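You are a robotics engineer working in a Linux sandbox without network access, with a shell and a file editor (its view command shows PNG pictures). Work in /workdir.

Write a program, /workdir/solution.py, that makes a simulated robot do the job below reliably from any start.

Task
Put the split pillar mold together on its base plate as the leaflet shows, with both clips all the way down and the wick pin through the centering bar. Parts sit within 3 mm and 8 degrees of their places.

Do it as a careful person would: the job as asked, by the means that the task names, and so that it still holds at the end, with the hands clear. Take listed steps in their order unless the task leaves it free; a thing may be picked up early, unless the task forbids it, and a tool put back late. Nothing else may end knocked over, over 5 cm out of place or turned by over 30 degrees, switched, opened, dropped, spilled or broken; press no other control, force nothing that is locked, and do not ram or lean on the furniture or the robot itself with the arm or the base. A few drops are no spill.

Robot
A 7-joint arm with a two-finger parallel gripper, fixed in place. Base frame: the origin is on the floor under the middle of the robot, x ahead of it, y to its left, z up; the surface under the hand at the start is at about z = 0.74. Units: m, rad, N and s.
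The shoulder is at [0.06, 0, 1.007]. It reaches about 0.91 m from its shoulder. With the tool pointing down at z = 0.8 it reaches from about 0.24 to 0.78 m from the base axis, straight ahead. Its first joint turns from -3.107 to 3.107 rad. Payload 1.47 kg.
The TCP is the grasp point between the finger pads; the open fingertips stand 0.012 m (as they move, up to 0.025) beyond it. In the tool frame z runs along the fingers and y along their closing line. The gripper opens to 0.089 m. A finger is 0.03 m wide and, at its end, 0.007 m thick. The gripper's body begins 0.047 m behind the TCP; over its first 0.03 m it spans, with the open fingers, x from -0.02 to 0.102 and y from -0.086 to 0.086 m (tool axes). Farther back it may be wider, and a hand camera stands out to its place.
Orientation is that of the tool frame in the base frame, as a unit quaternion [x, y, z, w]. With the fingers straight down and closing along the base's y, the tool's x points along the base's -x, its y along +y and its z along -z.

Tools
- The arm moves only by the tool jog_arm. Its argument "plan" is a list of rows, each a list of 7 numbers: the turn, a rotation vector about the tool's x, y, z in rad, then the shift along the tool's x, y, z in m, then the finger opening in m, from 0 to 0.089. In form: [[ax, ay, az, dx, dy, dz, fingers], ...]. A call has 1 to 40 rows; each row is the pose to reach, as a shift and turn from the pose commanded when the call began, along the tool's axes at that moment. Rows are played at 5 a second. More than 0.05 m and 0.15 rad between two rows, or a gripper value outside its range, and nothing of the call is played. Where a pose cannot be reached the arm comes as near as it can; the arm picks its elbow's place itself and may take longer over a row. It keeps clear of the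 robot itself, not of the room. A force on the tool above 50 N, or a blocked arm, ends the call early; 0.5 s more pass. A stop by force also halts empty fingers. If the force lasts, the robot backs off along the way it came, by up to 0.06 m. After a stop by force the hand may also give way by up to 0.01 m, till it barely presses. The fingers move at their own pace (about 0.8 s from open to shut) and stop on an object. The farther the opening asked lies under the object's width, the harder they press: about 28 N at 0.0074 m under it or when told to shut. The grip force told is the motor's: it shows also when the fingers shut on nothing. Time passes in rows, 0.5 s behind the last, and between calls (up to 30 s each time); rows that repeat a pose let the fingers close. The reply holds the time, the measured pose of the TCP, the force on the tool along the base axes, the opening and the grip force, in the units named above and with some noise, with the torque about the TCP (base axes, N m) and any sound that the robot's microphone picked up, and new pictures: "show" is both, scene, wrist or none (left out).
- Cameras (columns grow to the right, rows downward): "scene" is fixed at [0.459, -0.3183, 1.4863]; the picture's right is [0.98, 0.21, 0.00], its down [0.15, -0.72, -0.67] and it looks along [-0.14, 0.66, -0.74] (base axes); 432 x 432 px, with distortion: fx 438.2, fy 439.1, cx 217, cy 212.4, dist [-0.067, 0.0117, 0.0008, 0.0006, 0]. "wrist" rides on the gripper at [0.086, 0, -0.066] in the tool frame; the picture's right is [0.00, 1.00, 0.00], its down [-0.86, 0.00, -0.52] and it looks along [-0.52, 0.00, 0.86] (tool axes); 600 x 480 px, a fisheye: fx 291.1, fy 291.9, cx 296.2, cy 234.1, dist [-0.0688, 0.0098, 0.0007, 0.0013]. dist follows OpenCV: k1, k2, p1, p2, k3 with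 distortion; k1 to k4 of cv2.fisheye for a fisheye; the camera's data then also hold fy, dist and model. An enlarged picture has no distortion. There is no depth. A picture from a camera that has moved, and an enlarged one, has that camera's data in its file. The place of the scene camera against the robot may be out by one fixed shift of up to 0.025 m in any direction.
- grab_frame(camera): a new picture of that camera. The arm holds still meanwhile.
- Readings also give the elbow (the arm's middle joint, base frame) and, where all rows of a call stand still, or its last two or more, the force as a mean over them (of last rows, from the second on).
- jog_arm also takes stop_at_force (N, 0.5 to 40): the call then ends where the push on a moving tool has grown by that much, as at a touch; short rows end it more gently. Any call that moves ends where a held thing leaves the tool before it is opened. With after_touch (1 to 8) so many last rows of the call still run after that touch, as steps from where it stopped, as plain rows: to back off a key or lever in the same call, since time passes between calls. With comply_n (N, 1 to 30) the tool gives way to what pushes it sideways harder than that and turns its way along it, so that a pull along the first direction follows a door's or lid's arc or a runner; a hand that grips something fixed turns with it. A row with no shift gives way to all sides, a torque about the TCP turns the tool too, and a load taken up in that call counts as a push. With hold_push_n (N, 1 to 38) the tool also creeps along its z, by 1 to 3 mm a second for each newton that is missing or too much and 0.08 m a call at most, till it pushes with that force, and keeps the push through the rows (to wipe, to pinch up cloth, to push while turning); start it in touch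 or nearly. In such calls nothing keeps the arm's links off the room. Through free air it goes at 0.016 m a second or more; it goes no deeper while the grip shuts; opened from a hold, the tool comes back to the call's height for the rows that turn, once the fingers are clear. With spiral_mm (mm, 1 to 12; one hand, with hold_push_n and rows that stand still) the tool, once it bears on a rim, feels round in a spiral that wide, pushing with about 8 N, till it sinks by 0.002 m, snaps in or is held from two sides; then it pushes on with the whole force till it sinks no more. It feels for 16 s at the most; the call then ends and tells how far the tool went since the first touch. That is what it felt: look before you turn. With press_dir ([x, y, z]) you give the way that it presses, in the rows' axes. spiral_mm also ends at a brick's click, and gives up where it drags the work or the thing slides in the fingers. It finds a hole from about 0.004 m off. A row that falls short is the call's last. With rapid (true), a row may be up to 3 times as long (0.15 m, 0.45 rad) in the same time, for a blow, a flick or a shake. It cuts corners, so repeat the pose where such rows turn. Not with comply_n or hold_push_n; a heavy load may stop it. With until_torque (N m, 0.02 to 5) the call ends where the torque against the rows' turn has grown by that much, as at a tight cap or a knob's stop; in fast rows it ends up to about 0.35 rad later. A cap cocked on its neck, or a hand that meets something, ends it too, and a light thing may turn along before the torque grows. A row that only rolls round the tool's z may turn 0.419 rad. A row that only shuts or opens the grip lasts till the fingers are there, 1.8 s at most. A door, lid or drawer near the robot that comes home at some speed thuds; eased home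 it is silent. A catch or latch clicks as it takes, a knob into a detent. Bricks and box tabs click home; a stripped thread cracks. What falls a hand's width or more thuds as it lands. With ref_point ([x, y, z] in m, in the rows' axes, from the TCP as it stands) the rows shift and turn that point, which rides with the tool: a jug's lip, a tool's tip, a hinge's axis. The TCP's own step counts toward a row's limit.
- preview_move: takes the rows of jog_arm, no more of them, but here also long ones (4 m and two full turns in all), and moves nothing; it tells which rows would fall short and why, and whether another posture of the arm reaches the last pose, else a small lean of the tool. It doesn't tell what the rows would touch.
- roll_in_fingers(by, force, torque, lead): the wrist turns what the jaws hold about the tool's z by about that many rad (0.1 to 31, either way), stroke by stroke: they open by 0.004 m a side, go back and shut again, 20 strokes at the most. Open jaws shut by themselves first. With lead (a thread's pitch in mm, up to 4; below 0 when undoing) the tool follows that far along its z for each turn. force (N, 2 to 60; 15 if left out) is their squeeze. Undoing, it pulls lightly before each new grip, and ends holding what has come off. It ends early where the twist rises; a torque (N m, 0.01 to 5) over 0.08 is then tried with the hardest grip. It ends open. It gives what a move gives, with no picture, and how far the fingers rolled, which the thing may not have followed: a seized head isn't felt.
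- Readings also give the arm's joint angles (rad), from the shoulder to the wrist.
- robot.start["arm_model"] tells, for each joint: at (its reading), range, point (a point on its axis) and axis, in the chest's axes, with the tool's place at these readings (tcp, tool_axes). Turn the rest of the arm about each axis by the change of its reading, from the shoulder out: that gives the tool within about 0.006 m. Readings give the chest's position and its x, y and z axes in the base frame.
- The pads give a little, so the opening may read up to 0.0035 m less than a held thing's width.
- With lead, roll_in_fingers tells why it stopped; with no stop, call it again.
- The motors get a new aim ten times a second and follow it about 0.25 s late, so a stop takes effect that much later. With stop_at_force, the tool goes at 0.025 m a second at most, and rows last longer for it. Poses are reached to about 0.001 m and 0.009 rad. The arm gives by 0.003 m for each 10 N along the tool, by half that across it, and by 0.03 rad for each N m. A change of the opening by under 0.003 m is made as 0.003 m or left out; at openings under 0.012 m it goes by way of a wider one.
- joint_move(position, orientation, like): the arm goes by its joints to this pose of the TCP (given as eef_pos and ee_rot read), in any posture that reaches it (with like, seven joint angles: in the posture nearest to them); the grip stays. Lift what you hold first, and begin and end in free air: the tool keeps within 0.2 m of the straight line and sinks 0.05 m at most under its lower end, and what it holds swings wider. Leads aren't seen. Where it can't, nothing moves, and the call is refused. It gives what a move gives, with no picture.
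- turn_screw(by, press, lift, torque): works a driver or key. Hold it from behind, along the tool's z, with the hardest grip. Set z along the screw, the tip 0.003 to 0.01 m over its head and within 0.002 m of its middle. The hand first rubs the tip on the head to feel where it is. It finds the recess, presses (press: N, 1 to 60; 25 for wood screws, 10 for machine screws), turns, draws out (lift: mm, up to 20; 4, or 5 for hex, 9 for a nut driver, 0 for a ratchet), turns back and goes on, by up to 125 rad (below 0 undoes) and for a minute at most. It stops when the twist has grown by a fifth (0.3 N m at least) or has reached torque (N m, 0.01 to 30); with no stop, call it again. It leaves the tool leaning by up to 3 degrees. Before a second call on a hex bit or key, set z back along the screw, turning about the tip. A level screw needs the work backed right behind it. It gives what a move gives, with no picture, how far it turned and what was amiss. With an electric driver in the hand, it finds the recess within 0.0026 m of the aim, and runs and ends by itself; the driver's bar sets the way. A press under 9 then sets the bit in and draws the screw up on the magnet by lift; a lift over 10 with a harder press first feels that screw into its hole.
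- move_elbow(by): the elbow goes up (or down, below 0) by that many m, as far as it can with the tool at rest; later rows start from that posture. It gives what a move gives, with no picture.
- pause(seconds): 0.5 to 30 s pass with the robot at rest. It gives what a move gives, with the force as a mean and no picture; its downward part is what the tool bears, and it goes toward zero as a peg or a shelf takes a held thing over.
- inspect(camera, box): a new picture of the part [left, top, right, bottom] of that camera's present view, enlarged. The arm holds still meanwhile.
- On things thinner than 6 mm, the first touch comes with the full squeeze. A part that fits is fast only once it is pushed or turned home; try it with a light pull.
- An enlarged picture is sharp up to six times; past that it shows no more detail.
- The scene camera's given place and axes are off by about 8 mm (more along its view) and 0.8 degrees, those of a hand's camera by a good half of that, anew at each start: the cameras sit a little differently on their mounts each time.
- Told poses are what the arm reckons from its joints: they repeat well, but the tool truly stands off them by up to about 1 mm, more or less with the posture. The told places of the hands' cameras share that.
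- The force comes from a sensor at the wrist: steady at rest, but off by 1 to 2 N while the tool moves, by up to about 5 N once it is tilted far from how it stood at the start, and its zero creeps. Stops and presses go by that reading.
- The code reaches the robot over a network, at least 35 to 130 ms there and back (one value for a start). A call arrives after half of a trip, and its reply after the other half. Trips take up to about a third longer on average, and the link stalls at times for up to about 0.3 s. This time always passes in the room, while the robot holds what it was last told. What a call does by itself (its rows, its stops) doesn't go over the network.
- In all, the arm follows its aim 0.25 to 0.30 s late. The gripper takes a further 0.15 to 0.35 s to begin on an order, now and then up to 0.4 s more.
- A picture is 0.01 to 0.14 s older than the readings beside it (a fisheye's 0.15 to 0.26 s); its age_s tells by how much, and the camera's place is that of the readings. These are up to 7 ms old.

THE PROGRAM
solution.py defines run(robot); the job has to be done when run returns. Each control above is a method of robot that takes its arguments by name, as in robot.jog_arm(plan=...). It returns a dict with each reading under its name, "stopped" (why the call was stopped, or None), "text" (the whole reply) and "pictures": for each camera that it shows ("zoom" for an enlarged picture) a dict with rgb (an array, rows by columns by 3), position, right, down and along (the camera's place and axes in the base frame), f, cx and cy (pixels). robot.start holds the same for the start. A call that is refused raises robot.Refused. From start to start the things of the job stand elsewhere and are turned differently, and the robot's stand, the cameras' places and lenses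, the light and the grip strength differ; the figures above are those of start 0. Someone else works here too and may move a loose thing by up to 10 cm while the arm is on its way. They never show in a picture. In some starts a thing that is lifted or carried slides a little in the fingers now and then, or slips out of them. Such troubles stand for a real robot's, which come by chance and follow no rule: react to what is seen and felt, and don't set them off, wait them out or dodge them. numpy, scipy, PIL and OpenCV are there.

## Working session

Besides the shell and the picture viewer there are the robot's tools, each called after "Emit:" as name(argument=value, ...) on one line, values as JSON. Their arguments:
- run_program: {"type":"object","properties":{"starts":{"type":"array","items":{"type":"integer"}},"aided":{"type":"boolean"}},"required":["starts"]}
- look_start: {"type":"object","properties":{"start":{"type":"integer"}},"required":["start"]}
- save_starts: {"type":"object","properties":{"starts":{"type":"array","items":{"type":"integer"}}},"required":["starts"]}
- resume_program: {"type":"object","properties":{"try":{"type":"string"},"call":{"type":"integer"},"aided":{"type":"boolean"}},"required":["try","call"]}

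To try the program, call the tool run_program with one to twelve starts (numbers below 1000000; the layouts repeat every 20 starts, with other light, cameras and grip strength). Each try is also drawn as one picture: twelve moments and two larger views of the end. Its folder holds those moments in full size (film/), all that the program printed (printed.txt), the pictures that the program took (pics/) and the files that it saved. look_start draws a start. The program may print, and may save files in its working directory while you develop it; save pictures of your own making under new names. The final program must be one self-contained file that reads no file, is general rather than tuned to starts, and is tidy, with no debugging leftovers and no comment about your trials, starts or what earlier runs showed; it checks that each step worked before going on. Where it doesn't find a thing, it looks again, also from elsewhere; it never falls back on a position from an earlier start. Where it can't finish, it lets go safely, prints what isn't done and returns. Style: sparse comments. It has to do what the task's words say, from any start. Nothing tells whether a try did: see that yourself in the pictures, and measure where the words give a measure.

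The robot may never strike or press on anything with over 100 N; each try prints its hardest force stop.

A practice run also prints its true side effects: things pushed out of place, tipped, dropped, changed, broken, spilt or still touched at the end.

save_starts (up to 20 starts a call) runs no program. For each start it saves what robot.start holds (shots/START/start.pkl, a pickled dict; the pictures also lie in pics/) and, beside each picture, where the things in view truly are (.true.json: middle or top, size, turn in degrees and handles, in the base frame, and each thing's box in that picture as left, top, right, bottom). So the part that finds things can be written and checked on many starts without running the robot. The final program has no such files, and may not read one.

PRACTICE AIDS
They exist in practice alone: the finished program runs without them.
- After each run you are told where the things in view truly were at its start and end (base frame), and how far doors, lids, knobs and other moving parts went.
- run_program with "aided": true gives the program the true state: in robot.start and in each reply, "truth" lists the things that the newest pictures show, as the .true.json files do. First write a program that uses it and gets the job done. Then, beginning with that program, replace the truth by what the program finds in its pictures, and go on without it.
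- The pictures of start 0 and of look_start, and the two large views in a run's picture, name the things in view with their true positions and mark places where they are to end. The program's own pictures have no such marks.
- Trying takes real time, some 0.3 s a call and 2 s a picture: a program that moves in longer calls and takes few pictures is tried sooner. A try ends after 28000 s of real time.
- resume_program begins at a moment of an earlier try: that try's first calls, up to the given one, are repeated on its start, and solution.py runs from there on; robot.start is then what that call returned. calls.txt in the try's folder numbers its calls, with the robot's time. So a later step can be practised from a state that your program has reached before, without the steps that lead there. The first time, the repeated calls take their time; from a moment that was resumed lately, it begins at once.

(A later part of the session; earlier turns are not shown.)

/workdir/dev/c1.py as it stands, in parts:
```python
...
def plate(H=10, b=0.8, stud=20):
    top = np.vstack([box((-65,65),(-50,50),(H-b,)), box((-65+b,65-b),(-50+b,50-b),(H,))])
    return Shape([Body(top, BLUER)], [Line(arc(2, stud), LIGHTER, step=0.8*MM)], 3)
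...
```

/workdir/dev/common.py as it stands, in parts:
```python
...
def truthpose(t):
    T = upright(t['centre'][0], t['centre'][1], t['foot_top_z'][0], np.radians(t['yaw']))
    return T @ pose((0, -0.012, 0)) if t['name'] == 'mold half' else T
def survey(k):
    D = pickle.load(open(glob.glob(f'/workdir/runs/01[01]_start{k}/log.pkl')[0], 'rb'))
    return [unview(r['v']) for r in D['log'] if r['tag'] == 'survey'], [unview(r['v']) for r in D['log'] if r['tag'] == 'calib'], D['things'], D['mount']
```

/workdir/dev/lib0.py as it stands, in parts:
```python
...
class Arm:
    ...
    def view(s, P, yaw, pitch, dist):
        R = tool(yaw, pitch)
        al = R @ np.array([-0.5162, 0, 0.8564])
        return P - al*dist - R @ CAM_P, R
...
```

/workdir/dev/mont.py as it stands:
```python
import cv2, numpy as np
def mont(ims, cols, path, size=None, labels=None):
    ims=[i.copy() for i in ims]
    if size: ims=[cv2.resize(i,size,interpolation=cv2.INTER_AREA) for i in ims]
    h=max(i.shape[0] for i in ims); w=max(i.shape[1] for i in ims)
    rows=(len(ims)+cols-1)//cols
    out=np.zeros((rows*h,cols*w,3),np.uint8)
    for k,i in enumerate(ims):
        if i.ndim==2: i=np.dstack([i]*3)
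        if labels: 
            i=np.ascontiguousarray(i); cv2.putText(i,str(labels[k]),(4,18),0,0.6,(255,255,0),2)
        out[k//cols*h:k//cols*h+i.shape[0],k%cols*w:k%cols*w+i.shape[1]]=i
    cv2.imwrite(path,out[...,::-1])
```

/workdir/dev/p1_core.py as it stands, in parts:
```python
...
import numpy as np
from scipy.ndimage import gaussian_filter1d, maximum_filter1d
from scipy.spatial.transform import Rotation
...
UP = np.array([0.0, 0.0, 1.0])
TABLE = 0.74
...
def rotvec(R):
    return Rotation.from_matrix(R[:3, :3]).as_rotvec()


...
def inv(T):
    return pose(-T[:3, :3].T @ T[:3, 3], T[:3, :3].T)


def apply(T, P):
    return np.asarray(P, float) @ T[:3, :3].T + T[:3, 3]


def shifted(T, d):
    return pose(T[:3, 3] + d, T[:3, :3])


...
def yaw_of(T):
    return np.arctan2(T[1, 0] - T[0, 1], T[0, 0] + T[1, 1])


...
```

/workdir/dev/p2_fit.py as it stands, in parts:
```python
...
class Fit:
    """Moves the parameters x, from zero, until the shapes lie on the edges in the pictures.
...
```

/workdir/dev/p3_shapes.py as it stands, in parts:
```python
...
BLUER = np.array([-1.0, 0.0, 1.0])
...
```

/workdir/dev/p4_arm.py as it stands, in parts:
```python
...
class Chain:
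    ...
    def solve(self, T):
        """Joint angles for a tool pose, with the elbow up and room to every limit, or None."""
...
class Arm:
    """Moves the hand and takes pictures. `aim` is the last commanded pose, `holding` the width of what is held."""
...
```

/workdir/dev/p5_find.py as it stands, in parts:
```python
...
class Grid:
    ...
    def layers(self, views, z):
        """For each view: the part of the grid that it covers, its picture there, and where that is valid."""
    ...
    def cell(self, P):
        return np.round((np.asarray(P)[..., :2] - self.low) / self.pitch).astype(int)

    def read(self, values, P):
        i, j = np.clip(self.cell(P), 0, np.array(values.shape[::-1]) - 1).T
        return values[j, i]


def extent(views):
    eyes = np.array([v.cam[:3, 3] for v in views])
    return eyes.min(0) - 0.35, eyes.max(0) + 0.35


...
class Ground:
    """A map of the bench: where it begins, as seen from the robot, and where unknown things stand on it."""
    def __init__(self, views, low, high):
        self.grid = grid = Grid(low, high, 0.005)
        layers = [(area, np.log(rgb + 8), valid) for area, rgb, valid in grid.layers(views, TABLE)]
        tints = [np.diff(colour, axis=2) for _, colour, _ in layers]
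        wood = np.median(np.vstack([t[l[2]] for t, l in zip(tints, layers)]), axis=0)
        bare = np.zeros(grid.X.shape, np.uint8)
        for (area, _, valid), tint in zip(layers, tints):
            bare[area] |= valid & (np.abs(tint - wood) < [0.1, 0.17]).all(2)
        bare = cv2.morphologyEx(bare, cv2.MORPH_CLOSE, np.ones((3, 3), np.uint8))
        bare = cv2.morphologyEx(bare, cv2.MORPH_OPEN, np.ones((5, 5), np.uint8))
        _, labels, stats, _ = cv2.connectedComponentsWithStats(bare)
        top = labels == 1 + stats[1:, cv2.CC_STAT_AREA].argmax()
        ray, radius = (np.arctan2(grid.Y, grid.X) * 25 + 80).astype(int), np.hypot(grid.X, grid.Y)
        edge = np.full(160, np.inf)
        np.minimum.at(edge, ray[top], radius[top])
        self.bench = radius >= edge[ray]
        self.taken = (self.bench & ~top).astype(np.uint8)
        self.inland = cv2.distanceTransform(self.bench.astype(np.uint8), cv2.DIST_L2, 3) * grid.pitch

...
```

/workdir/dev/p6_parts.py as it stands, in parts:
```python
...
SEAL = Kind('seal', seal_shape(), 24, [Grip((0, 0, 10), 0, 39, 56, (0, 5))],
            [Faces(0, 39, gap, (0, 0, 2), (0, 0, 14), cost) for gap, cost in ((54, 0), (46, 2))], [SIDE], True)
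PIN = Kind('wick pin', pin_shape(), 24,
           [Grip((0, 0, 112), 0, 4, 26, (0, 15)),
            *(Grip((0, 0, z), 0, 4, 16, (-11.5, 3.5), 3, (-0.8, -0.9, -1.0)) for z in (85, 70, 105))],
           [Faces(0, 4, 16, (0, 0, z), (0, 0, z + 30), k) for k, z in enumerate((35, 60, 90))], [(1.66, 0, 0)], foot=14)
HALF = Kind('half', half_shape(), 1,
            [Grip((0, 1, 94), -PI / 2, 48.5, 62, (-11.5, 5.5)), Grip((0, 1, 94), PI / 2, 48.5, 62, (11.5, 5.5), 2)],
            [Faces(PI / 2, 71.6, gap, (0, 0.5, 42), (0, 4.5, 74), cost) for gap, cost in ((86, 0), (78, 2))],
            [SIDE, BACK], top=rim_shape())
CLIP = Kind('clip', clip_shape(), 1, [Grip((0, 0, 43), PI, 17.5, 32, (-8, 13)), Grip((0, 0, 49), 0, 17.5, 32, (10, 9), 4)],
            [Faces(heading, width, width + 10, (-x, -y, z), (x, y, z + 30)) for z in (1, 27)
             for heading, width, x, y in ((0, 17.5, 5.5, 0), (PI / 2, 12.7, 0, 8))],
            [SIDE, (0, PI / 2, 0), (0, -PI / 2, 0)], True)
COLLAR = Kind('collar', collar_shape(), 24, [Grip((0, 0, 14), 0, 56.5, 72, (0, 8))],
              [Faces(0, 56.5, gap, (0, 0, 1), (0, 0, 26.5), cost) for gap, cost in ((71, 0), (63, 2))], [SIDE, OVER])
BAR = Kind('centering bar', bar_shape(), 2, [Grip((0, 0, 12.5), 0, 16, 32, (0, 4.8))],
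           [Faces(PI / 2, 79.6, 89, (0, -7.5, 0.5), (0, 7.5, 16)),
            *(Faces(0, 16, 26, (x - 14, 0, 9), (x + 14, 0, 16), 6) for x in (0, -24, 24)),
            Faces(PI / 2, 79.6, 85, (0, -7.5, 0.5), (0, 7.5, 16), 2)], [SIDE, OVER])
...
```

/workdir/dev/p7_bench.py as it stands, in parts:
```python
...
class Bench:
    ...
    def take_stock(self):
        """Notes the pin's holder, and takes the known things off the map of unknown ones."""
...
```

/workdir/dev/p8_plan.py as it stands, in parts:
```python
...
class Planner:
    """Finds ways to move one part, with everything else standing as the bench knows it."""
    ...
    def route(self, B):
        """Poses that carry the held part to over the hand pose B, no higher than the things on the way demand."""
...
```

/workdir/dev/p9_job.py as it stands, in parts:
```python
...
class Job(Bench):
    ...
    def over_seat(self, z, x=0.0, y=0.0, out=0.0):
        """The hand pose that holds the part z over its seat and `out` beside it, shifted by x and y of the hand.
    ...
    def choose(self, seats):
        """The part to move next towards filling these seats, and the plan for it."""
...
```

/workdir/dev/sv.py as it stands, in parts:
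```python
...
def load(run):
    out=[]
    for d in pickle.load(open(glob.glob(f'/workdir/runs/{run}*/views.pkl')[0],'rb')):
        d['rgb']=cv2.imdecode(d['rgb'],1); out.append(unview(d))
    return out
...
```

```bash
cd /workdir/dev && cat dbg.py common.py sv.py t_any.py
```

```text
# ---- development wrapper
import pickle, time, traceback
np.set_printoptions(precision=1, suppress=True, linewidth=200)
LOG, LINES, BRIEF = [], [], []
def say(*a): LINES.append(' '.join(str(x) for x in a))
def _wrap(cls, name, fmt):
    f = getattr(cls, name)
    def g(self, *a, **k):
        arm = getattr(self, 'arm', self); t = arm.now['clock']
        r = f(self, *a, **k)
        s = fmt(self, a, k, r)
        if s: say('%5.0f' % t, name, s)
        return r
    setattr(cls, name, g)
FITS = []
_fi = Fit.__init__
def _fit(self, *a, **k):
    _fi(self, *a, **k); FITS.append(self); del FITS[:-8]
    for e, h in zip(self.edges, self.hits):
        if e.count: e.view.__dict__.setdefault('marks', []).append((self.score, e.uv.astype(np.float32), h.astype(np.float32)))
Fit.__init__ = _fit
def _look(self, a, k, v):
    v.n = len(LOG); v.clock = self.now['clock']; LOG.append(v); del FITS[:]
_wrap(Arm, 'look', _look)
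def sc(): return '#%d ' % (len(LOG)-1) + ' '.join('%.2f/%d' % (f.score, f.count) for f in FITS)
def P(T): return None if T is None else '%s %.1f' % (T[:3, 3]*1e3, np.degrees(yaw_of(T)))
def ev(s): BRIEF.append(s); return s
def _mv(self, a, k, r):
    n = self.now; extra = {q: v for q, v in n.items() if 'sound' in q or 'heard' in q}
    if not r or extra or 'stop_at_force' in k:
        if n['stopped'] and 'stop_at_force' not in k: ev('STOP %.0fs ' % n['clock'] + n['stopped'][17:50])
        return '%s z %.4f F %s o %.4f %s %s' % (r, n['eef_pos'][2], n['ft_force'], n['opening'], (n['stopped'] or '')[:70], extra or '')
_wrap(Arm, 'move', _mv)
_wrap(Arm, 'travel', lambda s, a, k, r: None if r else ev('TRAVEL FAILED') + ' %s %s' % (P(a[0]), s.now['stopped']))
_j = Arm.jump
def _jump(self, T, q):
    try: return _j(self, T, q)
    except self.robot.Refused as e: say('jump refused', e, self.now['joint angles'], q*1.0); raise
Arm.jump = _jump
_wrap(Job, 'detect', lambda s, a, k, r: '%s %s' % (a[0].kind.name, P(a[0].pose)))
_wrap(Job, 'calibrate', lambda s, a, k, r: '%s %s' % (FITS[-1].x*1e3, sc()))
_wrap(Job, 'find_again', lambda s, a, k, r: ev('again %s' % a[0].kind.name))
_wrap(Job, 'see', lambda s, a, k, r: '%s %s %s %s' % (a[0].kind.name, r or ev('unseen '+a[0].kind.name), P(a[0].pose), sc()))
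def _held(s, a, k, r):
    X = s.in_hand
    return '%s o %.4f at %s tilt %s bias %.1f %s' % (r or ev('NOT HELD '+s.held.kind.name), s.arm.opening, X[:3, 3]*1e3, np.degrees(X[:2, 2]), 1e3*(s.bias if k else FITS[0].x[6] if FITS and len(FITS[0].x) == 7 else 0), sc())
_wrap(Job, 'see_held', _held)
_wrap(Job, 'choose', lambda s, a, k, r: '---- %s cost %.1f lean %s' % (r[0].kind.name, r[2].cost, np.degrees(np.arccos(np.clip(-r[2].hand[2, 2], -1, 1))).round()))
_wrap(Job, 'inspect_seat', lambda s, a, k, r: '%s %s %s' % (a[0].kind.name, ev('UNSEEN IN SEAT '+a[0].kind.name) if r is None else np.r_[r[:3]*1e3, np.degrees(r[3:])], sc()))
_wrap(Job, 'press', lambda s, a, k, r: (ev if a[0] is not SEAL or r > 0.001 else str)('press %s %.1f' % (a[0].name, r*1e3)))
_wrap(Job, 'insert', lambda s, a, k, r: 'lost' if r is None else (ev if abs(r) > 0.0015 and a[0].kind is not SEAL else str)('%s short %.1f' % (a[0].kind.name, r*1e3)))
_wrap(Arm, 'push', lambda s, a, k, r: 'F %s' % s.force)
_wrap(Job, 'place', lambda s, a, k, r: 'ok' if a[1].part else ev('NOT PLACED '+a[0].kind.name))
_run = run
def run(robot):
    t = time.time()
    try: _run(robot)
    except Exception: print(traceback.format_exc()[-700:])
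    open('trace.txt', 'w').write('\n'.join(LINES)+'\n')
    out = []
    for v in LOG:
        d = dict(v.__dict__); d['rgb'] = cv2.imencode('.jpg', d['rgb'], [cv2.IMWRITE_JPEG_QUALITY, 96, cv2.IMWRITE_JPEG_SAMPLING_FACTOR, cv2.IMWRITE_JPEG_SAMPLING_FACTOR_444])[1]; out.append(d)
    pickle.dump(out, open('views.pkl', 'wb'))
    print('; '.join(BRIEF)[:600], '| real %.0f s' % (time.time()-t))
import pickle, glob, os, sys, json, time
for _f in sorted(glob.glob('/workdir/dev/p[0-9]_*.py')): exec(compile(open(_f).read(), _f, 'exec'))
from mont import mont
np.set_printoptions(precision=3, suppress=True, linewidth=170)
def oldview(r, key='zoom'):
    return View(r[key], pose(r['p'], r['R']), r.get('opening', 0.089))
def draw(fit, i, img=None):
    e = fit.edges[i]; im = e.view.rgb.copy() if img is None else img
    if e.count:
        for uv, h in zip(e.uv, fit.hits[i]):
            cv2.circle(im, (int(uv[0]*16), int(uv[1]*16)), 20, (0,255,0) if h > 0.3 else (255,0,255), -1, cv2.LINE_AA, 4)
    return im
def ortho(view, T, xr, yr, s, grid=5):
    xs=np.arange(xr[0],xr[1],1/s); ys=np.arange(yr[1],yr[0],-1/s)
    X,Y=np.meshgrid(xs,ys)
    im=view.sample(view.project(apply(T,np.stack([X,Y,0*X],-1)*MM))).clip(0,255).astype(np.uint8)
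    if grid:
      for x in range(int(np.ceil(xr[0]/grid))*grid,int(xr[1]),grid):
        u=int(round((x-xr[0])*s)); cv2.putText(im,str(x),(u-8,12),0,0.35,(255,255,0),1)
        for y in range(int(np.ceil(yr[0]/grid))*grid,int(yr[1]),grid):
            v=int(round((yr[1]-y)*s)); cv2.circle(im,(u,v),1,(0,255,0),-1); cv2.putText(im,str(y),(0,v+4),0,0.35,(255,255,0),1)
    return im
def unview(d):
    v = View.__new__(View); v.__dict__.update(d); return v
def truthpose(t):
    T = upright(t['centre'][0], t['centre'][1], t['foot_top_z'][0], np.radians(t['yaw']))
    return T @ pose((0, -0.012, 0)) if t['name'] == 'mold half' else T
def survey(k):
    D = pickle.load(open(glob.glob(f'/workdir/runs/01[01]_start{k}/log.pkl')[0], 'rb'))
    return [unview(r['v']) for r in D['log'] if r['tag'] == 'survey'], [unview(r['v']) for r in D['log'] if r['tag'] == 'calib'], D['things'], D['mount']
# show views of a run: sv.py run n1 n2 ... [m]
from common import *
def load(run):
    out=[]
    for d in pickle.load(open(glob.glob(f'/workdir/runs/{run}*/views.pkl')[0],'rb')):
        d['rgb']=cv2.imdecode(d['rgb'],1); out.append(unview(d))
    return out
if __name__=='__main__':
    V=load(sys.argv[1]); marks='m' in sys.argv; ims=[]
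    for n in sys.argv[2:]:
        if n=='m': continue
        v=V[int(n)]; im=v.rgb.copy()
        if marks and getattr(v,'marks',None):
            s,uv,h=max(v.marks,key=lambda m:m[0])
            for p,q in zip(uv,h): cv2.circle(im,(int(p[0]*16),int(p[1]*16)),20,(0,255,0) if q>0.3 else (255,0,255),-1,cv2.LINE_AA,4)
        cv2.putText(im,n,(5,25),0,0.8,(255,255,0),2); ims.append(im)
    mont(ims,min(len(ims),3),'/workdir/view/a.png',(400,400))
from common import *
C=pickle.load(open('cases.pkl','rb'))
Q=PI/2
K={k.name:k for k in (SEAL,PIN,HALF,CLIP,COLLAR,BAR)}
TIPS={'seal':[(0,0,0),(Q,0,0)],'wick pin':[(1.66,0,0)],'half':[(0,0,0),(Q,0,0),(-Q,0,0)],'clip':[(0,0,0),(Q,0,0),(0,Q,0),(0,-Q,0)],
      'collar':[(0,0,0),(Q,0,0),(PI,0,0)],'centering bar':[(0,0,0),(Q,0,0),(PI,0,0)]}
def yaws(kind,tip):
    return [0.0] if kind.round and abs(np.sin(tip[0]))<0.1 else np.arange(0,2*PI,min(0.2,0.004/kind.shape.size))
def search(kind,views,low,high,pitch,count):
    out=[]
    for tip in TIPS[kind.name]:
        for match,T in candidates(views,kind.shape,kind.shape.lying(tip),low,high,pitch,yaws(kind,tip),count):
            out.append((match,T))
    return out
ims=[]
sel=[int(a) for a in sys.argv[1:]] or range(len(C))
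for i in sel:
    c=C[i]; kind=K[c['kind']]; far=[unview(v) for v in c['far']]; near=[unview(v) for v in c['near']]; ctr=np.array(c['truth']['centre'])
    t=time.time(); mid=lambda T:apply(T,kind.shape.middle)
    res=[]
    for match,T in search(kind,far,c['spot']-0.33,c['spot']+0.33,1.5*MM,3):
        vs=[v for v in far if v.inside(v.project(mid(T)),-30)]
        if vs:
            f=fit_on_table(vs,kind.shape,T,3*MM,0.5*MM); res.append((match*f.score,np.linalg.norm((mid(f.pose)-ctr)[:2])))
    res.sort(reverse=True)
    good=[k for k,r in enumerate(res) if r[1]<0.025]; bad=[r[0] for r in res if r[1]>0.04]
    s='far rank %s %.2f vs %.2f (%.0fs)'%(good[0] if good else None,res[good[0]][0] if good else 0,bad[0] if bad else 0,time.time()-t); t=time.time()
    fits=[fit_freely(near,kind.shape,T,6*MM,0.4*MM) for m,T in search(kind,near,ctr-0.03,ctr+0.03,1.5*MM,2)]
    best=max(fits,key=lambda f:f.score); s0=best.score; rng=np.random.default_rng(0)
    for k in range(20):
        if best.score>0.62: break
        T=best.pose; m=mid(T); T=pose(m)@nudge(np.r_[rng.normal(0,0.004,3),rng.normal(0,0.2,3)])@pose(-m)@T
        f=fit_freely(near,kind.shape,T,6*MM,0.4*MM)
        if f.score>best.score: best=f
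    tilt=np.degrees(np.arccos(best.pose[2,2]))
    print(i,kind.name,s,'near',np.round(sorted([f.score for f in fits])[::-1][:4],2),'-> %.2f'%best.score,'err',((mid(best.pose)-ctr)*1e3).round(1),'tilt %.0f/%s'%(tilt,c['truth'].get('tilt')),'%.0fs'%(time.time()-t),flush=True)
    ims.append(draw(best,1))
mont(ims,6,'/workdir/view/a.png',(260,260))
```

```bash
cd /workdir/dev && cat > dbg.py <<'EOF'


# ---- development wrapper
import pickle, time, traceback
np.set_printoptions(precision=1, suppress=True, linewidth=200)
LOG, LINES, BRIEF = [], [], []
def say(*a): LINES.append(' '.join(str(x) for x in a))
def _arm(s): return getattr(s, 'arm', None) or (s.bench.arm if hasattr(s, 'bench') else s)
def _wrap(cls, name, fmt):
    f = getattr(cls, name)
    def g(self, *a, **k):
        t, c = _arm(self).now['clock'], time.process_time()
        r = f(self, *a, **k)
        s = fmt(self, a, k, r)
        c = time.process_time() - c
        if s: say('%5.0f' % t, name, s, '(cpu %.0f)' % c if c > 3 else '')
        return r
    setattr(cls, name, g)
FITS = []
_fi = Fit.__init__
def _fit(self, *a, **k):
    _fi(self, *a, **k); FITS.append(self); del FITS[:-8]
    for e, h in zip(self.edges, self.hits):
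        if e.count:
            m = e.view.__dict__.setdefault('marks', []); m.append((self.score, e.uv.astype(np.float32), h.astype(np.float32)))
            m.sort(key=lambda x: -x[0]); del m[3:]
Fit.__init__ = _fit
def _look(self, a, k, v):
    v.n = len(LOG); v.clock = self.now['clock']; LOG.append(v); del FITS[:]
_wrap(Arm, 'look', _look)
def sc(): return '#%d ' % (len(LOG)-1) + ' '.join('%.2f/%d' % (f.score, f.count) for f in FITS)
def P(T): return None if T is None else '%s %.1f' % (T[:3, 3]*1e3, np.degrees(yaw_of(T))) + (' tilt %.0f' % np.degrees(np.arccos(T[2, 2])) if T[2, 2] < 0.999 else '')
def ev(s): BRIEF.append(s); return s
def _mv(self, a, k, r):
    n = self.now; extra = {q: v for q, v in n.items() if 'sound' in q or 'heard' in q}
    if not r or extra or 'stop_at_force' in k:
        if n['stopped'] and 'stop_at_force' not in k: ev('STOP %.0fs ' % n['clock'] + n['stopped'][17:50])
        return '%s z %.4f F %s o %.4f %s %s' % (r, n['eef_pos'][2], n['ft_force'], n['opening'], (n['stopped'] or '')[:70], extra or '')
_wrap(Arm, 'play', _mv)
_wrap(Arm, 'travel', lambda s, a, k, r: None if r else ev('TRAVEL FAILED') + ' %s %s' % (P(a[0]), s.now['stopped']))
_j = Arm.jump
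def _jump(self, T, q):
    try: return _j(self, T, q)
    except self.robot.Refused as e: say('jump refused', e, self.now['joint angles'], q*1.0); raise
Arm.jump = _jump
_wrap(Bench, 'detect', lambda s, a, k, r: '%s %s' % (a[0].kind.name, P(a[0].pose)))
_wrap(Bench, 'matches', lambda s, a, k, r: None if len(a) < 4 else '%s #%d %s' % (a[0].kind.name, len(LOG)-1, '; '.join('%.2f %s' % (m, P(T)) for m, T in r[:4])))
_wrap(Bench, 'examine', lambda s, a, k, r: '%s %.2f %s #%d' % (a[0].kind.name, r[0], P(r[1]), len(LOG)-1))
_wrap(Bench, 'calibrate', lambda s, a, k, r: '%s %s' % (FITS[-1].x*1e3, sc()))
_wrap(Bench, 'find_again', lambda s, a, k, r: ev('again %s' % a[0].kind.name) + ' %s' % P(a[0].pose))
_wrap(Bench, 'see', lambda s, a, k, r: '%s %s %s %s' % (a[0].kind.name, r or ev('unseen '+a[0].kind.name), P(a[0].pose), sc()))
def _held(s, a, k, r):
    X = s.in_hand
    return '%s o %.4f at %s axis %s bias %.1f %s' % (r or ev('NOT HELD '+s.held.kind.name), s.arm.opening, X[:3, 3]*1e3, np.degrees(X[:2, 2]), 1e3*(s.bias if k else FITS[0].x[6] if FITS and len(FITS[0].x) == 7 else 0), sc())
_wrap(Job, 'see_held', _held)
def lean(T): return np.degrees(np.arccos(np.clip(-T[2, 2], -1, 1))).round()
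_wrap(Job, 'choose', lambda s, a, k, r: '---- %s %s cost %.1f lean %s -> %s' % (r[0].kind.name, 'seat' if r[1].seat else ev('aside'), r[1].cost, lean(r[0].pose @ r[1].hand), lean(r[1].goal @ r[1].hand)))
_wrap(Planner, 'route', lambda s, a, k, r: ev('no route') if r is None else 'z %.3f..%.3f n %d' % (min(H[2, 3] for H in r), max(H[2, 3] for H in r), len(r)))
def _seat(s, a, k, r):
    D = inv(s.plate.pose @ a[1]) @ a[0].pose
    return '%s %s %s %s' % (a[0].kind.name, r or ev('SEAT %s %s' % (r, a[0].kind.name)), np.r_[D[:3, 3]*1e3, np.degrees(rotvec(D))], sc())
_wrap(Bench, 'inspect_seat', _seat)
_wrap(Job, 'press', lambda s, a, k, r: (ev if r > 0.001 else str)('press %s %.1f' % (a[0].kind.name, r*1e3)))
_wrap(Job, 'insert', lambda s, a, k, r: (ev if abs(r) > 0.0015 and not a[0].push_fit else str)('%s short %.1f' % (a[0].kind.name, r*1e3)))
_wrap(Arm, 'push', lambda s, a, k, r: 'F %s' % s.force)
_wrap(Job, 'pick', lambda s, a, k, r: 'o %.4f' % s.arm.opening if r else ev('NOT PICKED '+a[0].kind.name))
_wrap(Job, 'place', lambda s, a, k, r: 'ok' if a[1].part else ev('NOT PLACED '+a[0].kind.name))
_rec = Job.recover
def _recover(self):
    say('%5.0f' % self.arm.now['clock'], ev('SLIP ' + self.held.kind.name), P(self.arm.tool), self.arm.now['stopped']); _rec(self)
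Job.recover = _recover
_run = run
def run(robot):
    t = time.time()
    try: _run(robot)
    except Exception: print(traceback.format_exc()[-900:])
    open('trace.txt', 'w').write('\n'.join(LINES)+'\n')
    out = []
    for v in LOG:
        d = dict(v.__dict__); d['rgb'] = cv2.imencode('.jpg', d['rgb'], [cv2.IMWRITE_JPEG_QUALITY, 96, cv2.IMWRITE_JPEG_SAMPLING_FACTOR, cv2.IMWRITE_JPEG_SAMPLING_FACTOR_444])[1]; out.append(d)
    pickle.dump(out, open('views.pkl', 'wb'))
    print('; '.join(BRIEF)[:600], '| real %.0f s' % (time.time()-t))
EOF
cat > t_plan.py <<'EOF'
# offline: ground map, plans and routes on the recorded surveys
from common import *
class Fake:
    Refused = Exception
    def __init__(s, k): s.start = pickle.load(open(f'/workdir/shots/{k}/start.pkl', 'rb'))
K = {'mold half': HALF, 'half': HALF}
def setup(k):
    sv, cal, things, mount = survey(k)
    job = Job(Fake(k))
    return job, sv, cal, things, mount
if __name__ == '__main__':
    job, sv, cal, things, mount = setup(0)
    print(things[:3], mount, len(sv), sv[0].__dict__.keys())
    print([t['name'] for t in things])
EOF
ls ../shots | head -30; python3 t_plan.py; cat b3.py
```

```text
0
1
10
11
12
13
14
15
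16
17
18
19
2
3
4
5
6
7
8
9
[{'name': 'mold base plate', 'centre': [0.394, 0.378, 0.75], 'size': [0.13, 0.1, 0.02], 'yaw': -147.0, 'tilt': 0, 'foot_top_z': [0.74, 0.76]}, {'name': 'mold seal', 'centre': [0.195, 0.315, 0.748], 'size': [0.041, 0.041, 0.016], 'yaw': -1.0, 'tilt': 0, 'foot_top_z': [0.74, 0.756]}, {'name': 'wick pin', 'centre': [0.597, 0.264, 0.82], 'size': [0.026, 0.026, 0.132], 'yaw': -56.0, 'tilt': 0, 'foot_top_z': [0.754, 0.886]}] [[-0.001 -0.856 -0.516  0.086]
 [ 1.    -0.002  0.001 -0.   ]
 [-0.002 -0.516  0.856 -0.066]
 [ 0.     0.     0.     1.   ]] 10 dict_keys(['rgb', 'h', 'w', 'f', 'c', 'dist', 'fisheye', 'told', 'cam', 'tool', 'opening'])
['mold base plate', 'mold seal', 'wick pin', 'mold half', 'mold half', 'mold clip', 'mold clip', 'pouring collar', 'centering bar', 'fall candle', 'pillar mold leaflet']
from b1 import *
S=lambda a,b,c: np.diag([1+a,1+b,1+c,1])
f = calib(C, plate_shape()); M = M0@nudge(f.x[3:9])
for r in L: r['v'].cam = r['v'].tool@M
groups=[]
for r in L:
    if not r['tag'].endswith('_view'): continue
    n=r['tag'][:-5]; v=r['v']
    t=min([t for t in r['truth'] if t['name']==n], key=lambda t: np.linalg.norm(np.array(t['centre'][:2])-v.tool[:2,3]))
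    if groups and groups[-1][0]==n and groups[-1][1]['centre']==t['centre']: groups[-1][2].append(v)
    else: groups.append((n,t,[v]))
if __name__=='__main__':
  ims=[]
  for n,t,V in groups:
    T0=tp(t)
    f=Fit(lambda x: [(v, SH[n], inv(v.cam)@shifted(T0@upright(0,0,0,x[2]), (x[0], x[1], 0)), fingers(v)) for v in V], [0.005, 0.005, 0.1], 4*MM)
    g=Fit(lambda x: [(v, SH[n], inv(v.cam)@shifted(T0@upright(0,0,0,x[2]), (x[0], x[1], x[3]))@S(*x[4:7]), fingers(v)) for v in V], [0.005, 0.005, 0.1,0.002,0.03,0.03,0.03], 4*MM)
    print(n, len(V), f.x*1e3, '%.2f'%f.score, '|', g.x*1e3, '%.2f'%g.score)
    T1=shifted(T0@upright(0,0,0,f.x[2]), (f.x[0], f.x[1], 0))
    for v in V:
        h=Fit(lambda x: [(v, SH[n], inv(v.cam)@shifted(T1@upright(0,0,0,x[2]), (x[0], x[1], 0)), fingers(v))], [0.005, 0.005, 0.1], 4*MM)
        print('      ', (v.tool[:2,:2].T@h.x[:2]*1e3).round(1), '%.1f'%np.degrees(h.x[2]), '%.2f'%h.score, end='')
    print()
    if n in sys.argv[1:]: ims+= [draw(f,i) for i in range(len(V))]
  if ims: mont(ims[:12], 4, '../view/a.png', (480,480))
```

```bash
cd /workdir/dev && cat > t_plan.py <<'EOF'
# offline: ground map, plans and routes on the recorded surveys
from common import *
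class Fake:
    Refused = Exception
    def __init__(s, k): s.start = pickle.load(open(f'/workdir/shots/{k}/start.pkl', 'rb'))
NAMES = {'mold seal': SEAL, 'wick pin': PIN, 'mold half': HALF, 'mold clip': CLIP, 'pouring collar': COLLAR, 'centering bar': BAR}
def setup(k):
    sv, cal, things, mount = survey(k)
    job = Job(Fake(k))
    for t in things:
        if t['name'] == 'mold base plate': job.plate.pose = truthpose(t)
        elif t['name'] in NAMES:
            p = next(p for p in job.parts if p.kind is NAMES[t['name']] and p.pose is None); p.pose = truthpose(t)
    job.ground = Ground(sv, *extent(sv)); job.take_stock()
    return job, sv, things
def picture(job, sv):
    g = job.ground.grid; im = np.zeros((*g.X.shape, 3), np.float32); n = np.zeros(g.X.shape)
    for area, rgb, valid in g.layers(sv, TABLE):
        im[area] += rgb * valid[..., None]; n[area] += valid
    im = (im / np.maximum(n, 1)[..., None]).astype(np.uint8)
    im[~job.ground.bench] //= 3
    im = cv2.resize(im, None, fx=2, fy=2)
    cs, _ = cv2.findContours(cv2.resize(job.ground.taken, None, fx=2, fy=2, interpolation=cv2.INTER_NEAREST), cv2.RETR_LIST, cv2.CHAIN_APPROX_NONE)
    return cv2.drawContours(im, cs, -1, (255, 0, 255), 1)
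if __name__ == '__main__':
    ims = []
    for k in map(int, sys.argv[1:]):
        job, sv, things = setup(k); im = picture(job, sv); out = []
        for step in job.steps:
            while any(not s.part for s in step):
                t = time.time()
                part, plan = job.choose([s for s in step if not s.part]); t1 = time.time()
                if not plan.seat: out.append(part.kind.name + ' ASIDE'); break
                H = part.pose @ plan.hand
                job.held, job.plan, job.in_hand = part, plan, inv(plan.hand)
                job.arm.aim = shifted(H, UP * 0.02); job.arm.now = dict(job.arm.now, opening=plan.grip.width); job.arm.now['joint angles'] = job.chain.solve(job.arm.aim)
                B = job.over_seat(plan.seat.free + 0.01, out=0.06 * (part.kind is HALF))
                path = Planner(job, part).route(B)
                if path:
                    low = [apply(X @ job.in_hand, part.kind.corners)[:, 2].min() - TABLE for X in path]
                    cv2.polylines(im, [job.ground.grid.cell([X[:3, 3] for X in path]).astype(np.int32) * 2], False, (0, 255, 0))
                out.append('%s c%.1f %s (%.0f+%.0fs)' % (part.kind.name[:4], plan.cost, 'NONE' if not path else 'h%.0f/%.0f' % (np.median(low) * 1e3, max(low) * 1e3), t1 - t, time.time() - t1))
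                part.seat, plan.seat.part, part.pose, job.held = plan.seat, part, job.plate.pose @ plan.seat.pose, None
        print(k, '; '.join(out), flush=True); cv2.putText(im, str(k), (5, 25), 0, 0.8, (255, 255, 0), 2); ims.append(im)
    mont(ims, 4, '/workdir/view/a.png', (480, 480))
EOF
python3 t_plan.py 0 1 2 3 4 5 6 7
```

```text
0 seal c0.0 h35/35 (0+0s); wick c0.0 h44/51 (0+0s); half c1.2 h51/175 (0+0s); half c2.4 h22/42 (0+0s); clip c2.6 h25/135 (0+0s); clip c4.1 h61/135 (0+0s); coll c0.2 h52/175 (0+0s); cent c0.1 h22/167 (0+0s)
1 seal c0.1 h32/35 (0+0s); wick c0.0 h44/51 (0+0s); half c1.2 h22/42 (0+0s); half c3.4 h22/42 (0+0s); clip c4.2 h35/135 (0+0s); clip c5.1 h22/143 (0+0s); coll c0.2 h37/175 (0+0s); cent c0.3 h53/175 (0+0s)
2 seal c0.0 h42/149 (0+0s); wick c0.0 h44/51 (0+0s); half c1.2 h22/42 (0+0s); half c3.3 h22/42 (0+0s); clip c2.6 h44/145 (0+0s); clip c4.5 h76/175 (0+0s); coll c0.3 h60/175 (0+0s); cent c0.2 h44/175 (0+0s)
3 seal c0.0 h31/35 (0+0s); wick c1.2 h44/51 (1+0s); half c1.6 h36/42 (0+0s); half c4.2 h38/42 (0+0s); clip c2.5 h39/135 (0+0s); clip c2.6 h38/135 (0+0s); coll c0.2 h46/175 (0+0s); cent c0.1 h50/167 (0+0s)
4 seal c0.0 h35/84 (0+0s); wick c0.0 h44/51 (0+0s); half c1.3 h35/42 (0+0s); half c4.2 h25/134 (0+0s); clip c2.5 h38/135 (0+0s); clip c2.6 h35/135 (0+0s); coll c0.2 h80/175 (0+0s); cent c0.3 h22/167 (0+0s)
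5 seal c0.1 h36/39 (0+0s); wick c0.0 h44/51 (0+0s); half c1.2 h22/42 (0+0s); half c2.3 h22/42 (0+0s); clip c2.7 h39/175 (0+0s); clip c2.9 h30/135 (0+0s); coll c0.2 h59/175 (0+0s); centering bar ASIDE
6 seal c0.1 h37/73 (0+0s); wick c0.0 h43/51 (0+0s); half c2.0 NONE (0+1s); half c4.6 h23/42 (0+0s); clip c2.5 h56/135 (0+0s); clip c2.6 h40/135 (0+0s); coll c0.2 h94/175 (0+0s); cent c0.4 h44/175 (0+0s)
7 seal c0.0 h35/35 (0+0s); wick c0.0 h37/51 (0+0s); half c1.2 h22/42 (0+0s); half c2.3 h35/66 (0+0s); clip c2.6 h24/135 (0+0s); clip c2.7 h25/135 (0+0s); coll c0.2 h39/175 (0+0s); cent c0.2 h22/167 (0+0s)
```

View /workdir/view/a.png

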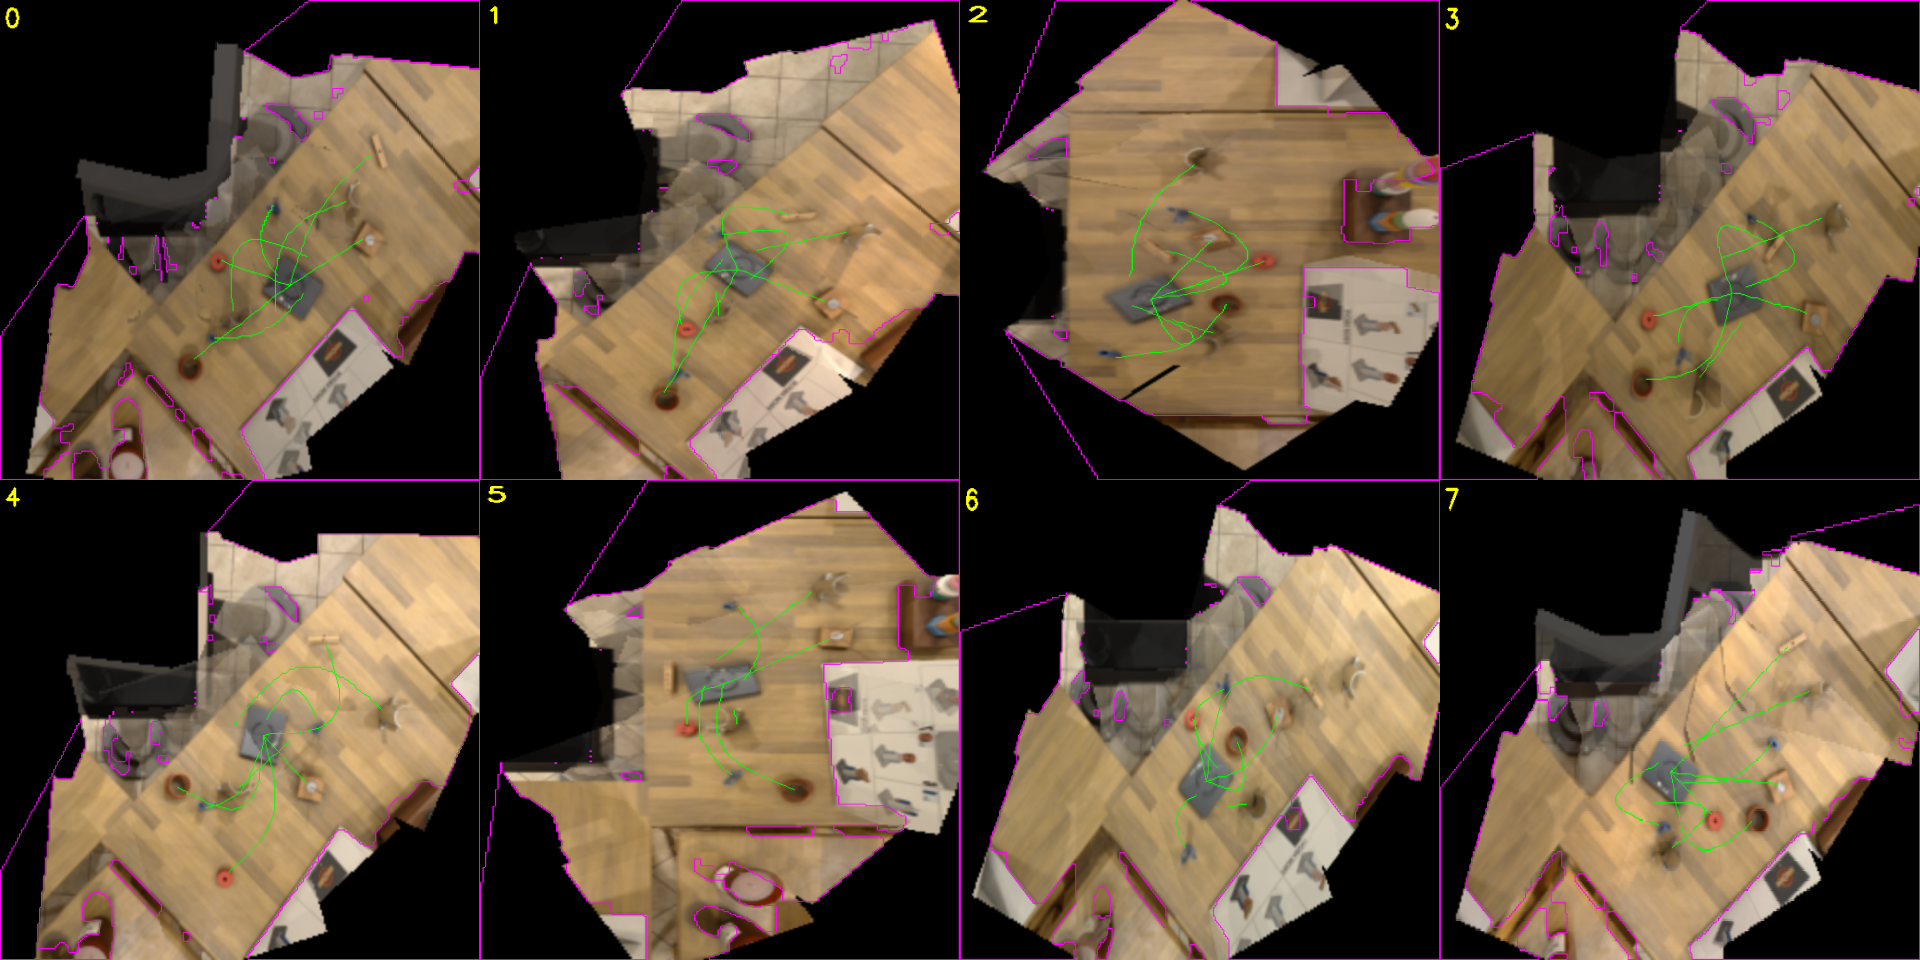

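```bash
cd /workdir/dev && cat > g1.py <<'EOF'
from t_plan import *
ims=[]
for k in (0,1,2,7,9,14):
    sv, cal, things, mount = survey(k)
    g=Grid(*extent(sv),0.005)
    S=np.full((len(sv),*g.X.shape,3),np.nan,np.float32)
    for i,(area,rgb,valid) in enumerate(g.layers(sv,TABLE)):
        S[i][area][valid]=np.log(rgb+8)[valid]
    import warnings; warnings.simplefilter('ignore')
    w=S[...,0]-S[...,2]
    wood=np.nanmedian(w); P=[t['centre'] for t in things if t['name']=='mold base plate'][0]
    near=np.hypot(g.X-P[0],g.Y-P[1])<0.2
    print(k,wood,np.nanpercentile(w[:,near],[10,30,50,70,90]))
    m=np.nanmedian(w,0)-np.nanmedian(w[:,near])
    ims.append(cv2.applyColorMap(np.nan_to_num((m+0.4)/0.6*255).clip(0,255).astype(np.uint8),cv2.COLORMAP_JET)[...,::-1].copy())
mont(ims,3,'/workdir/view/a.png',(480,480))
EOF
python3 g1.py
```

```text
0 0.487998 [0.044 0.464 0.522 0.566 0.61 ]
1 0.51191616 [0.154 0.475 0.532 0.581 0.626]
2 0.54892397 [0.152 0.511 0.578 0.614 0.667]
7 0.44524693 [0.026 0.381 0.467 0.525 0.594]
9 0.46362495 [0.078 0.401 0.445 0.49  0.573]
14 0.47440457 [-0.005  0.431  0.512  0.557  0.596]
```

View /workdir/view/a.png

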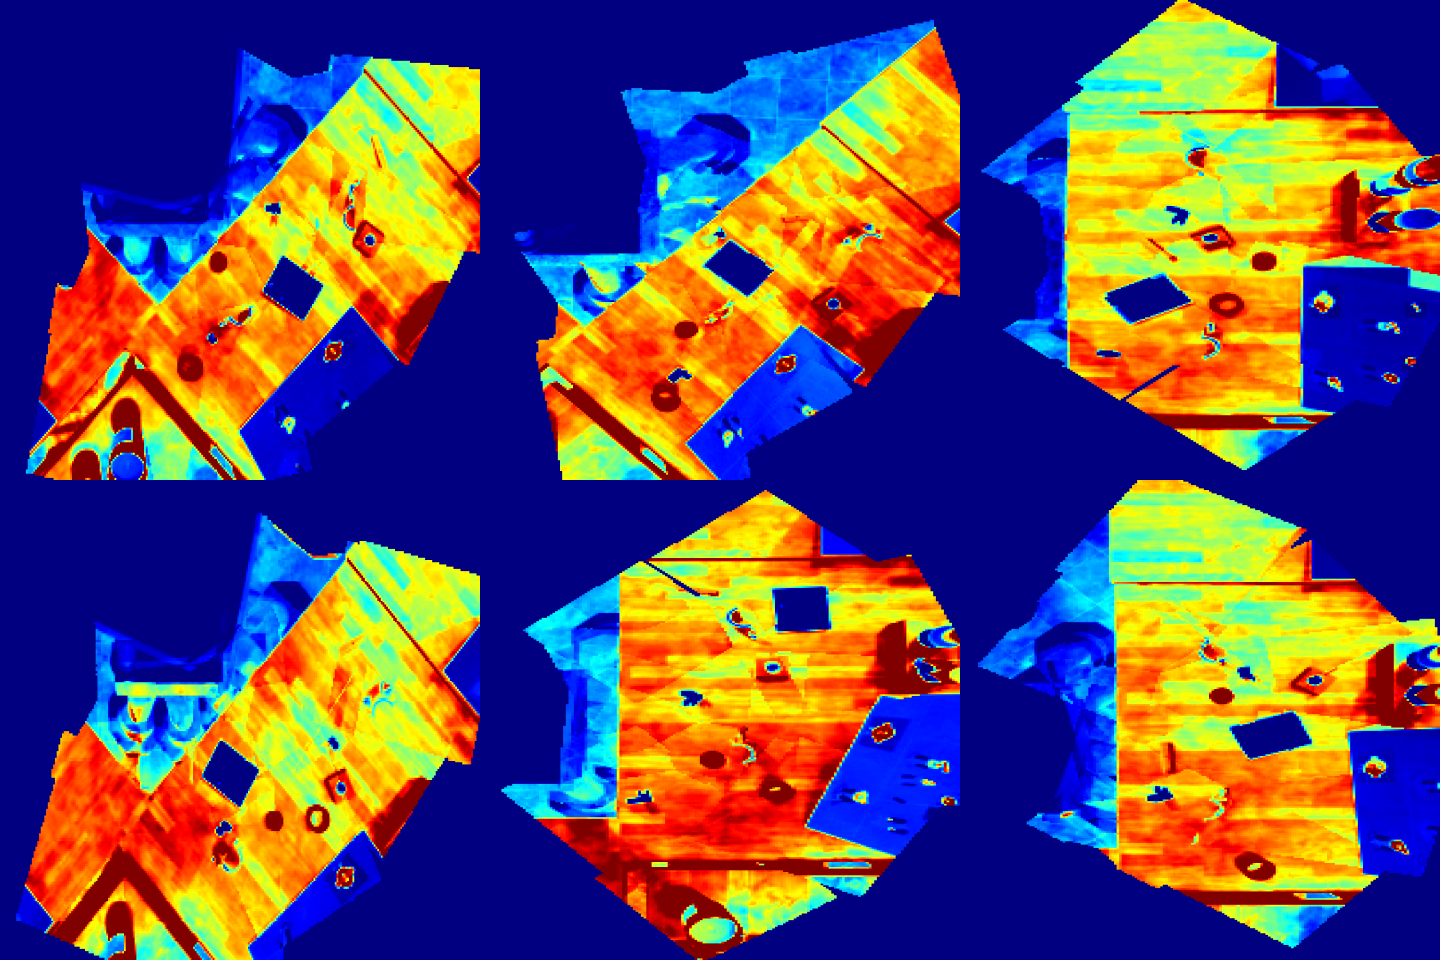

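```bash
cd /workdir/dev && python3 - <<'EOF'
s=open('p5_find.py').read()
a=s.index("        layers = [(area, np.log(rgb + 8), valid)"); b=s.index("        self.inland =")
s=s[:a]+'''        layers = [(area, np.log(rgb + 8) @ -BLUER, valid) for area, rgb, valid in grid.layers(views, TABLE)]
        wood = np.median(np.concatenate([warmth[valid] for _, warmth, valid in layers]))
        votes, bare = np.zeros((2, *grid.X.shape))
        for area, warmth, valid in layers:
            votes[area] += valid * np.where(warmth > wood - 0.09, 1, -2)
            bare[area] += valid & (np.abs(warmth - wood - 0.03) < 0.17)
        top = cv2.morphologyEx((votes > 0).astype(np.uint8), cv2.MORPH_OPEN, np.ones((5, 5), np.uint8))
        _, labels, stats, _ = cv2.connectedComponentsWithStats(top)
        top = labels == 1 + stats[1:, cv2.CC_STAT_AREA].argmax()
        ray, radius = (np.arctan2(grid.Y, grid.X) * 25 + 80).astype(int), np.hypot(grid.X, grid.Y)
        edge = np.full(160, np.inf)
        np.minimum.at(edge, ray[top], radius[top])
        self.bench = radius >= minimum_filter1d(edge, 3)[ray]
        self.taken = cv2.morphologyEx((self.bench & (bare == 0)).astype(np.uint8), cv2.MORPH_OPEN, np.ones((2, 2), np.uint8))
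        self.taken[radius < edge[ray] + 0.02] = 0
'''+s[b:]
open('p5_find.py','w').write(s)
s=open('p1_core.py').read().replace("maximum_filter1d","maximum_filter1d, minimum_filter1d"); open('p1_core.py','w').write(s)
EOF
python3 t_plan.py 8 9 10 11 12 13 14 15 16 17 18 19
```

```text
8 seal c0.0 h35/35 (0+0s); wick c0.0 h44/51 (0+0s); half c1.2 h35/42 (0+0s); half c5.2 h35/42 (0+0s); clip c2.5 h32/135 (0+0s); clip c2.6 h35/135 (0+0s); coll c0.2 h47/175 (0+0s); cent c0.2 h46/175 (0+0s)
9 seal c0.1 h38/122 (0+0s); wick c0.0 h44/51 (0+0s); half c1.1 h36/44 (0+0s); half c4.9 h34/42 (0+0s); clip c2.4 h22/145 (0+0s); clip c2.6 h27/135 (0+0s); coll c0.2 h59/175 (0+0s); cent c0.2 h59/175 (0+0s)
10 seal c0.0 h33/35 (0+0s); wick c0.0 h44/51 (0+0s); half c1.3 h55/122 (0+0s); half c2.9 h35/51 (0+0s); clip c4.1 h22/135 (0+0s); clip c5.0 h78/145 (0+0s); coll c0.3 h72/175 (0+0s); cent c0.7 h44/175 (0+0s)
11 seal c0.1 h35/55 (0+0s); wick c0.0 h41/51 (0+0s); half c1.2 h39/53 (0+0s); half c4.3 h22/42 (0+0s); clip c2.6 h35/135 (0+0s); clip c2.6 h22/135 (0+0s); coll c0.2 h100/202 (0+0s); cent c0.3 h46/167 (0+0s)
12 seal c0.1 h35/35 (0+0s); wick c0.0 h39/51 (0+0s); half c1.2 h22/42 (0+0s); half c3.3 h22/42 (0+0s); clip c2.6 h41/135 (0+0s); clip c3.0 h29/135 (0+0s); coll c0.2 h42/175 (0+0s); cent c0.1 h37/167 (0+0s)
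13 seal c0.0 h35/35 (0+0s); wick c0.0 h44/51 (0+0s); half c1.2 h35/42 (0+0s); half c2.2 h22/42 (0+0s); clip c2.5 h39/135 (0+0s); clip c2.5 h26/135 (0+0s); coll c3.4 NONE (3+1s); cent c0.1 h56/175 (0+0s)
14 seal c0.0 h35/35 (0+0s); wick c0.0 h44/51 (0+0s); half c1.2 h22/42 (0+0s); half c5.3 h22/42 (0+0s); clip c2.6 h35/135 (0+0s); clip c2.6 h44/135 (0+0s); coll c0.2 h42/175 (0+0s); cent c0.1 h37/175 (0+0s)
15 seal c0.1 h35/35 (0+0s); wick c0.0 h44/51 (0+0s); half c2.6 h33/42 (1+0s); half c4.3 h22/80 (0+0s); clip c3.1 NONE (0+1s); clip c5.4 h36/135 (0+0s); coll c0.2 h44/175 (0+0s); cent c0.3 h53/175 (0+0s)
16 seal c0.0 h35/35 (0+0s); wick c0.0 h44/51 (0+0s); half c1.7 h36/51 (0+0s); half c5.1 h50/80 (0+0s); clip c2.5 h40/135 (0+0s); clip c2.5 h57/135 (0+0s); coll c0.2 h35/175 (0+0s); cent c0.3 h29/175 (0+0s)
17 seal c0.2 h35/43 (0+0s); wick c0.0 h44/51 (0+0s); half c1.1 h22/42 (0+0s); half c2.2 h22/42 (0+0s); clip c2.5 h22/135 (0+0s); clip c2.6 h22/135 (0+0s); coll c0.2 h81/175 (0+0s); cent c0.2 h22/167 (0+0s)
18 seal c0.1 h28/35 (0+0s); wick c0.0 h44/51 (0+0s); half c1.2 h35/53 (0+0s); half c4.2 h34/68 (0+0s); clip c2.7 h22/135 (0+0s); clip c3.7 h28/135 (0+0s); coll c0.2 h67/175 (0+0s); cent c0.2 h43/175 (0+0s)
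19 seal c0.1 h64/80 (0+0s); wick c0.0 h48/100 (0+0s); half c1.1 h35/42 (0+0s); half c4.3 h35/42 (0+0s); clip c2.5 h35/135 (0+0s); clip c2.6 h40/135 (0+0s); coll c0.2 h102/202 (0+0s); cent c0.1 h62/175 (0+0s)
```

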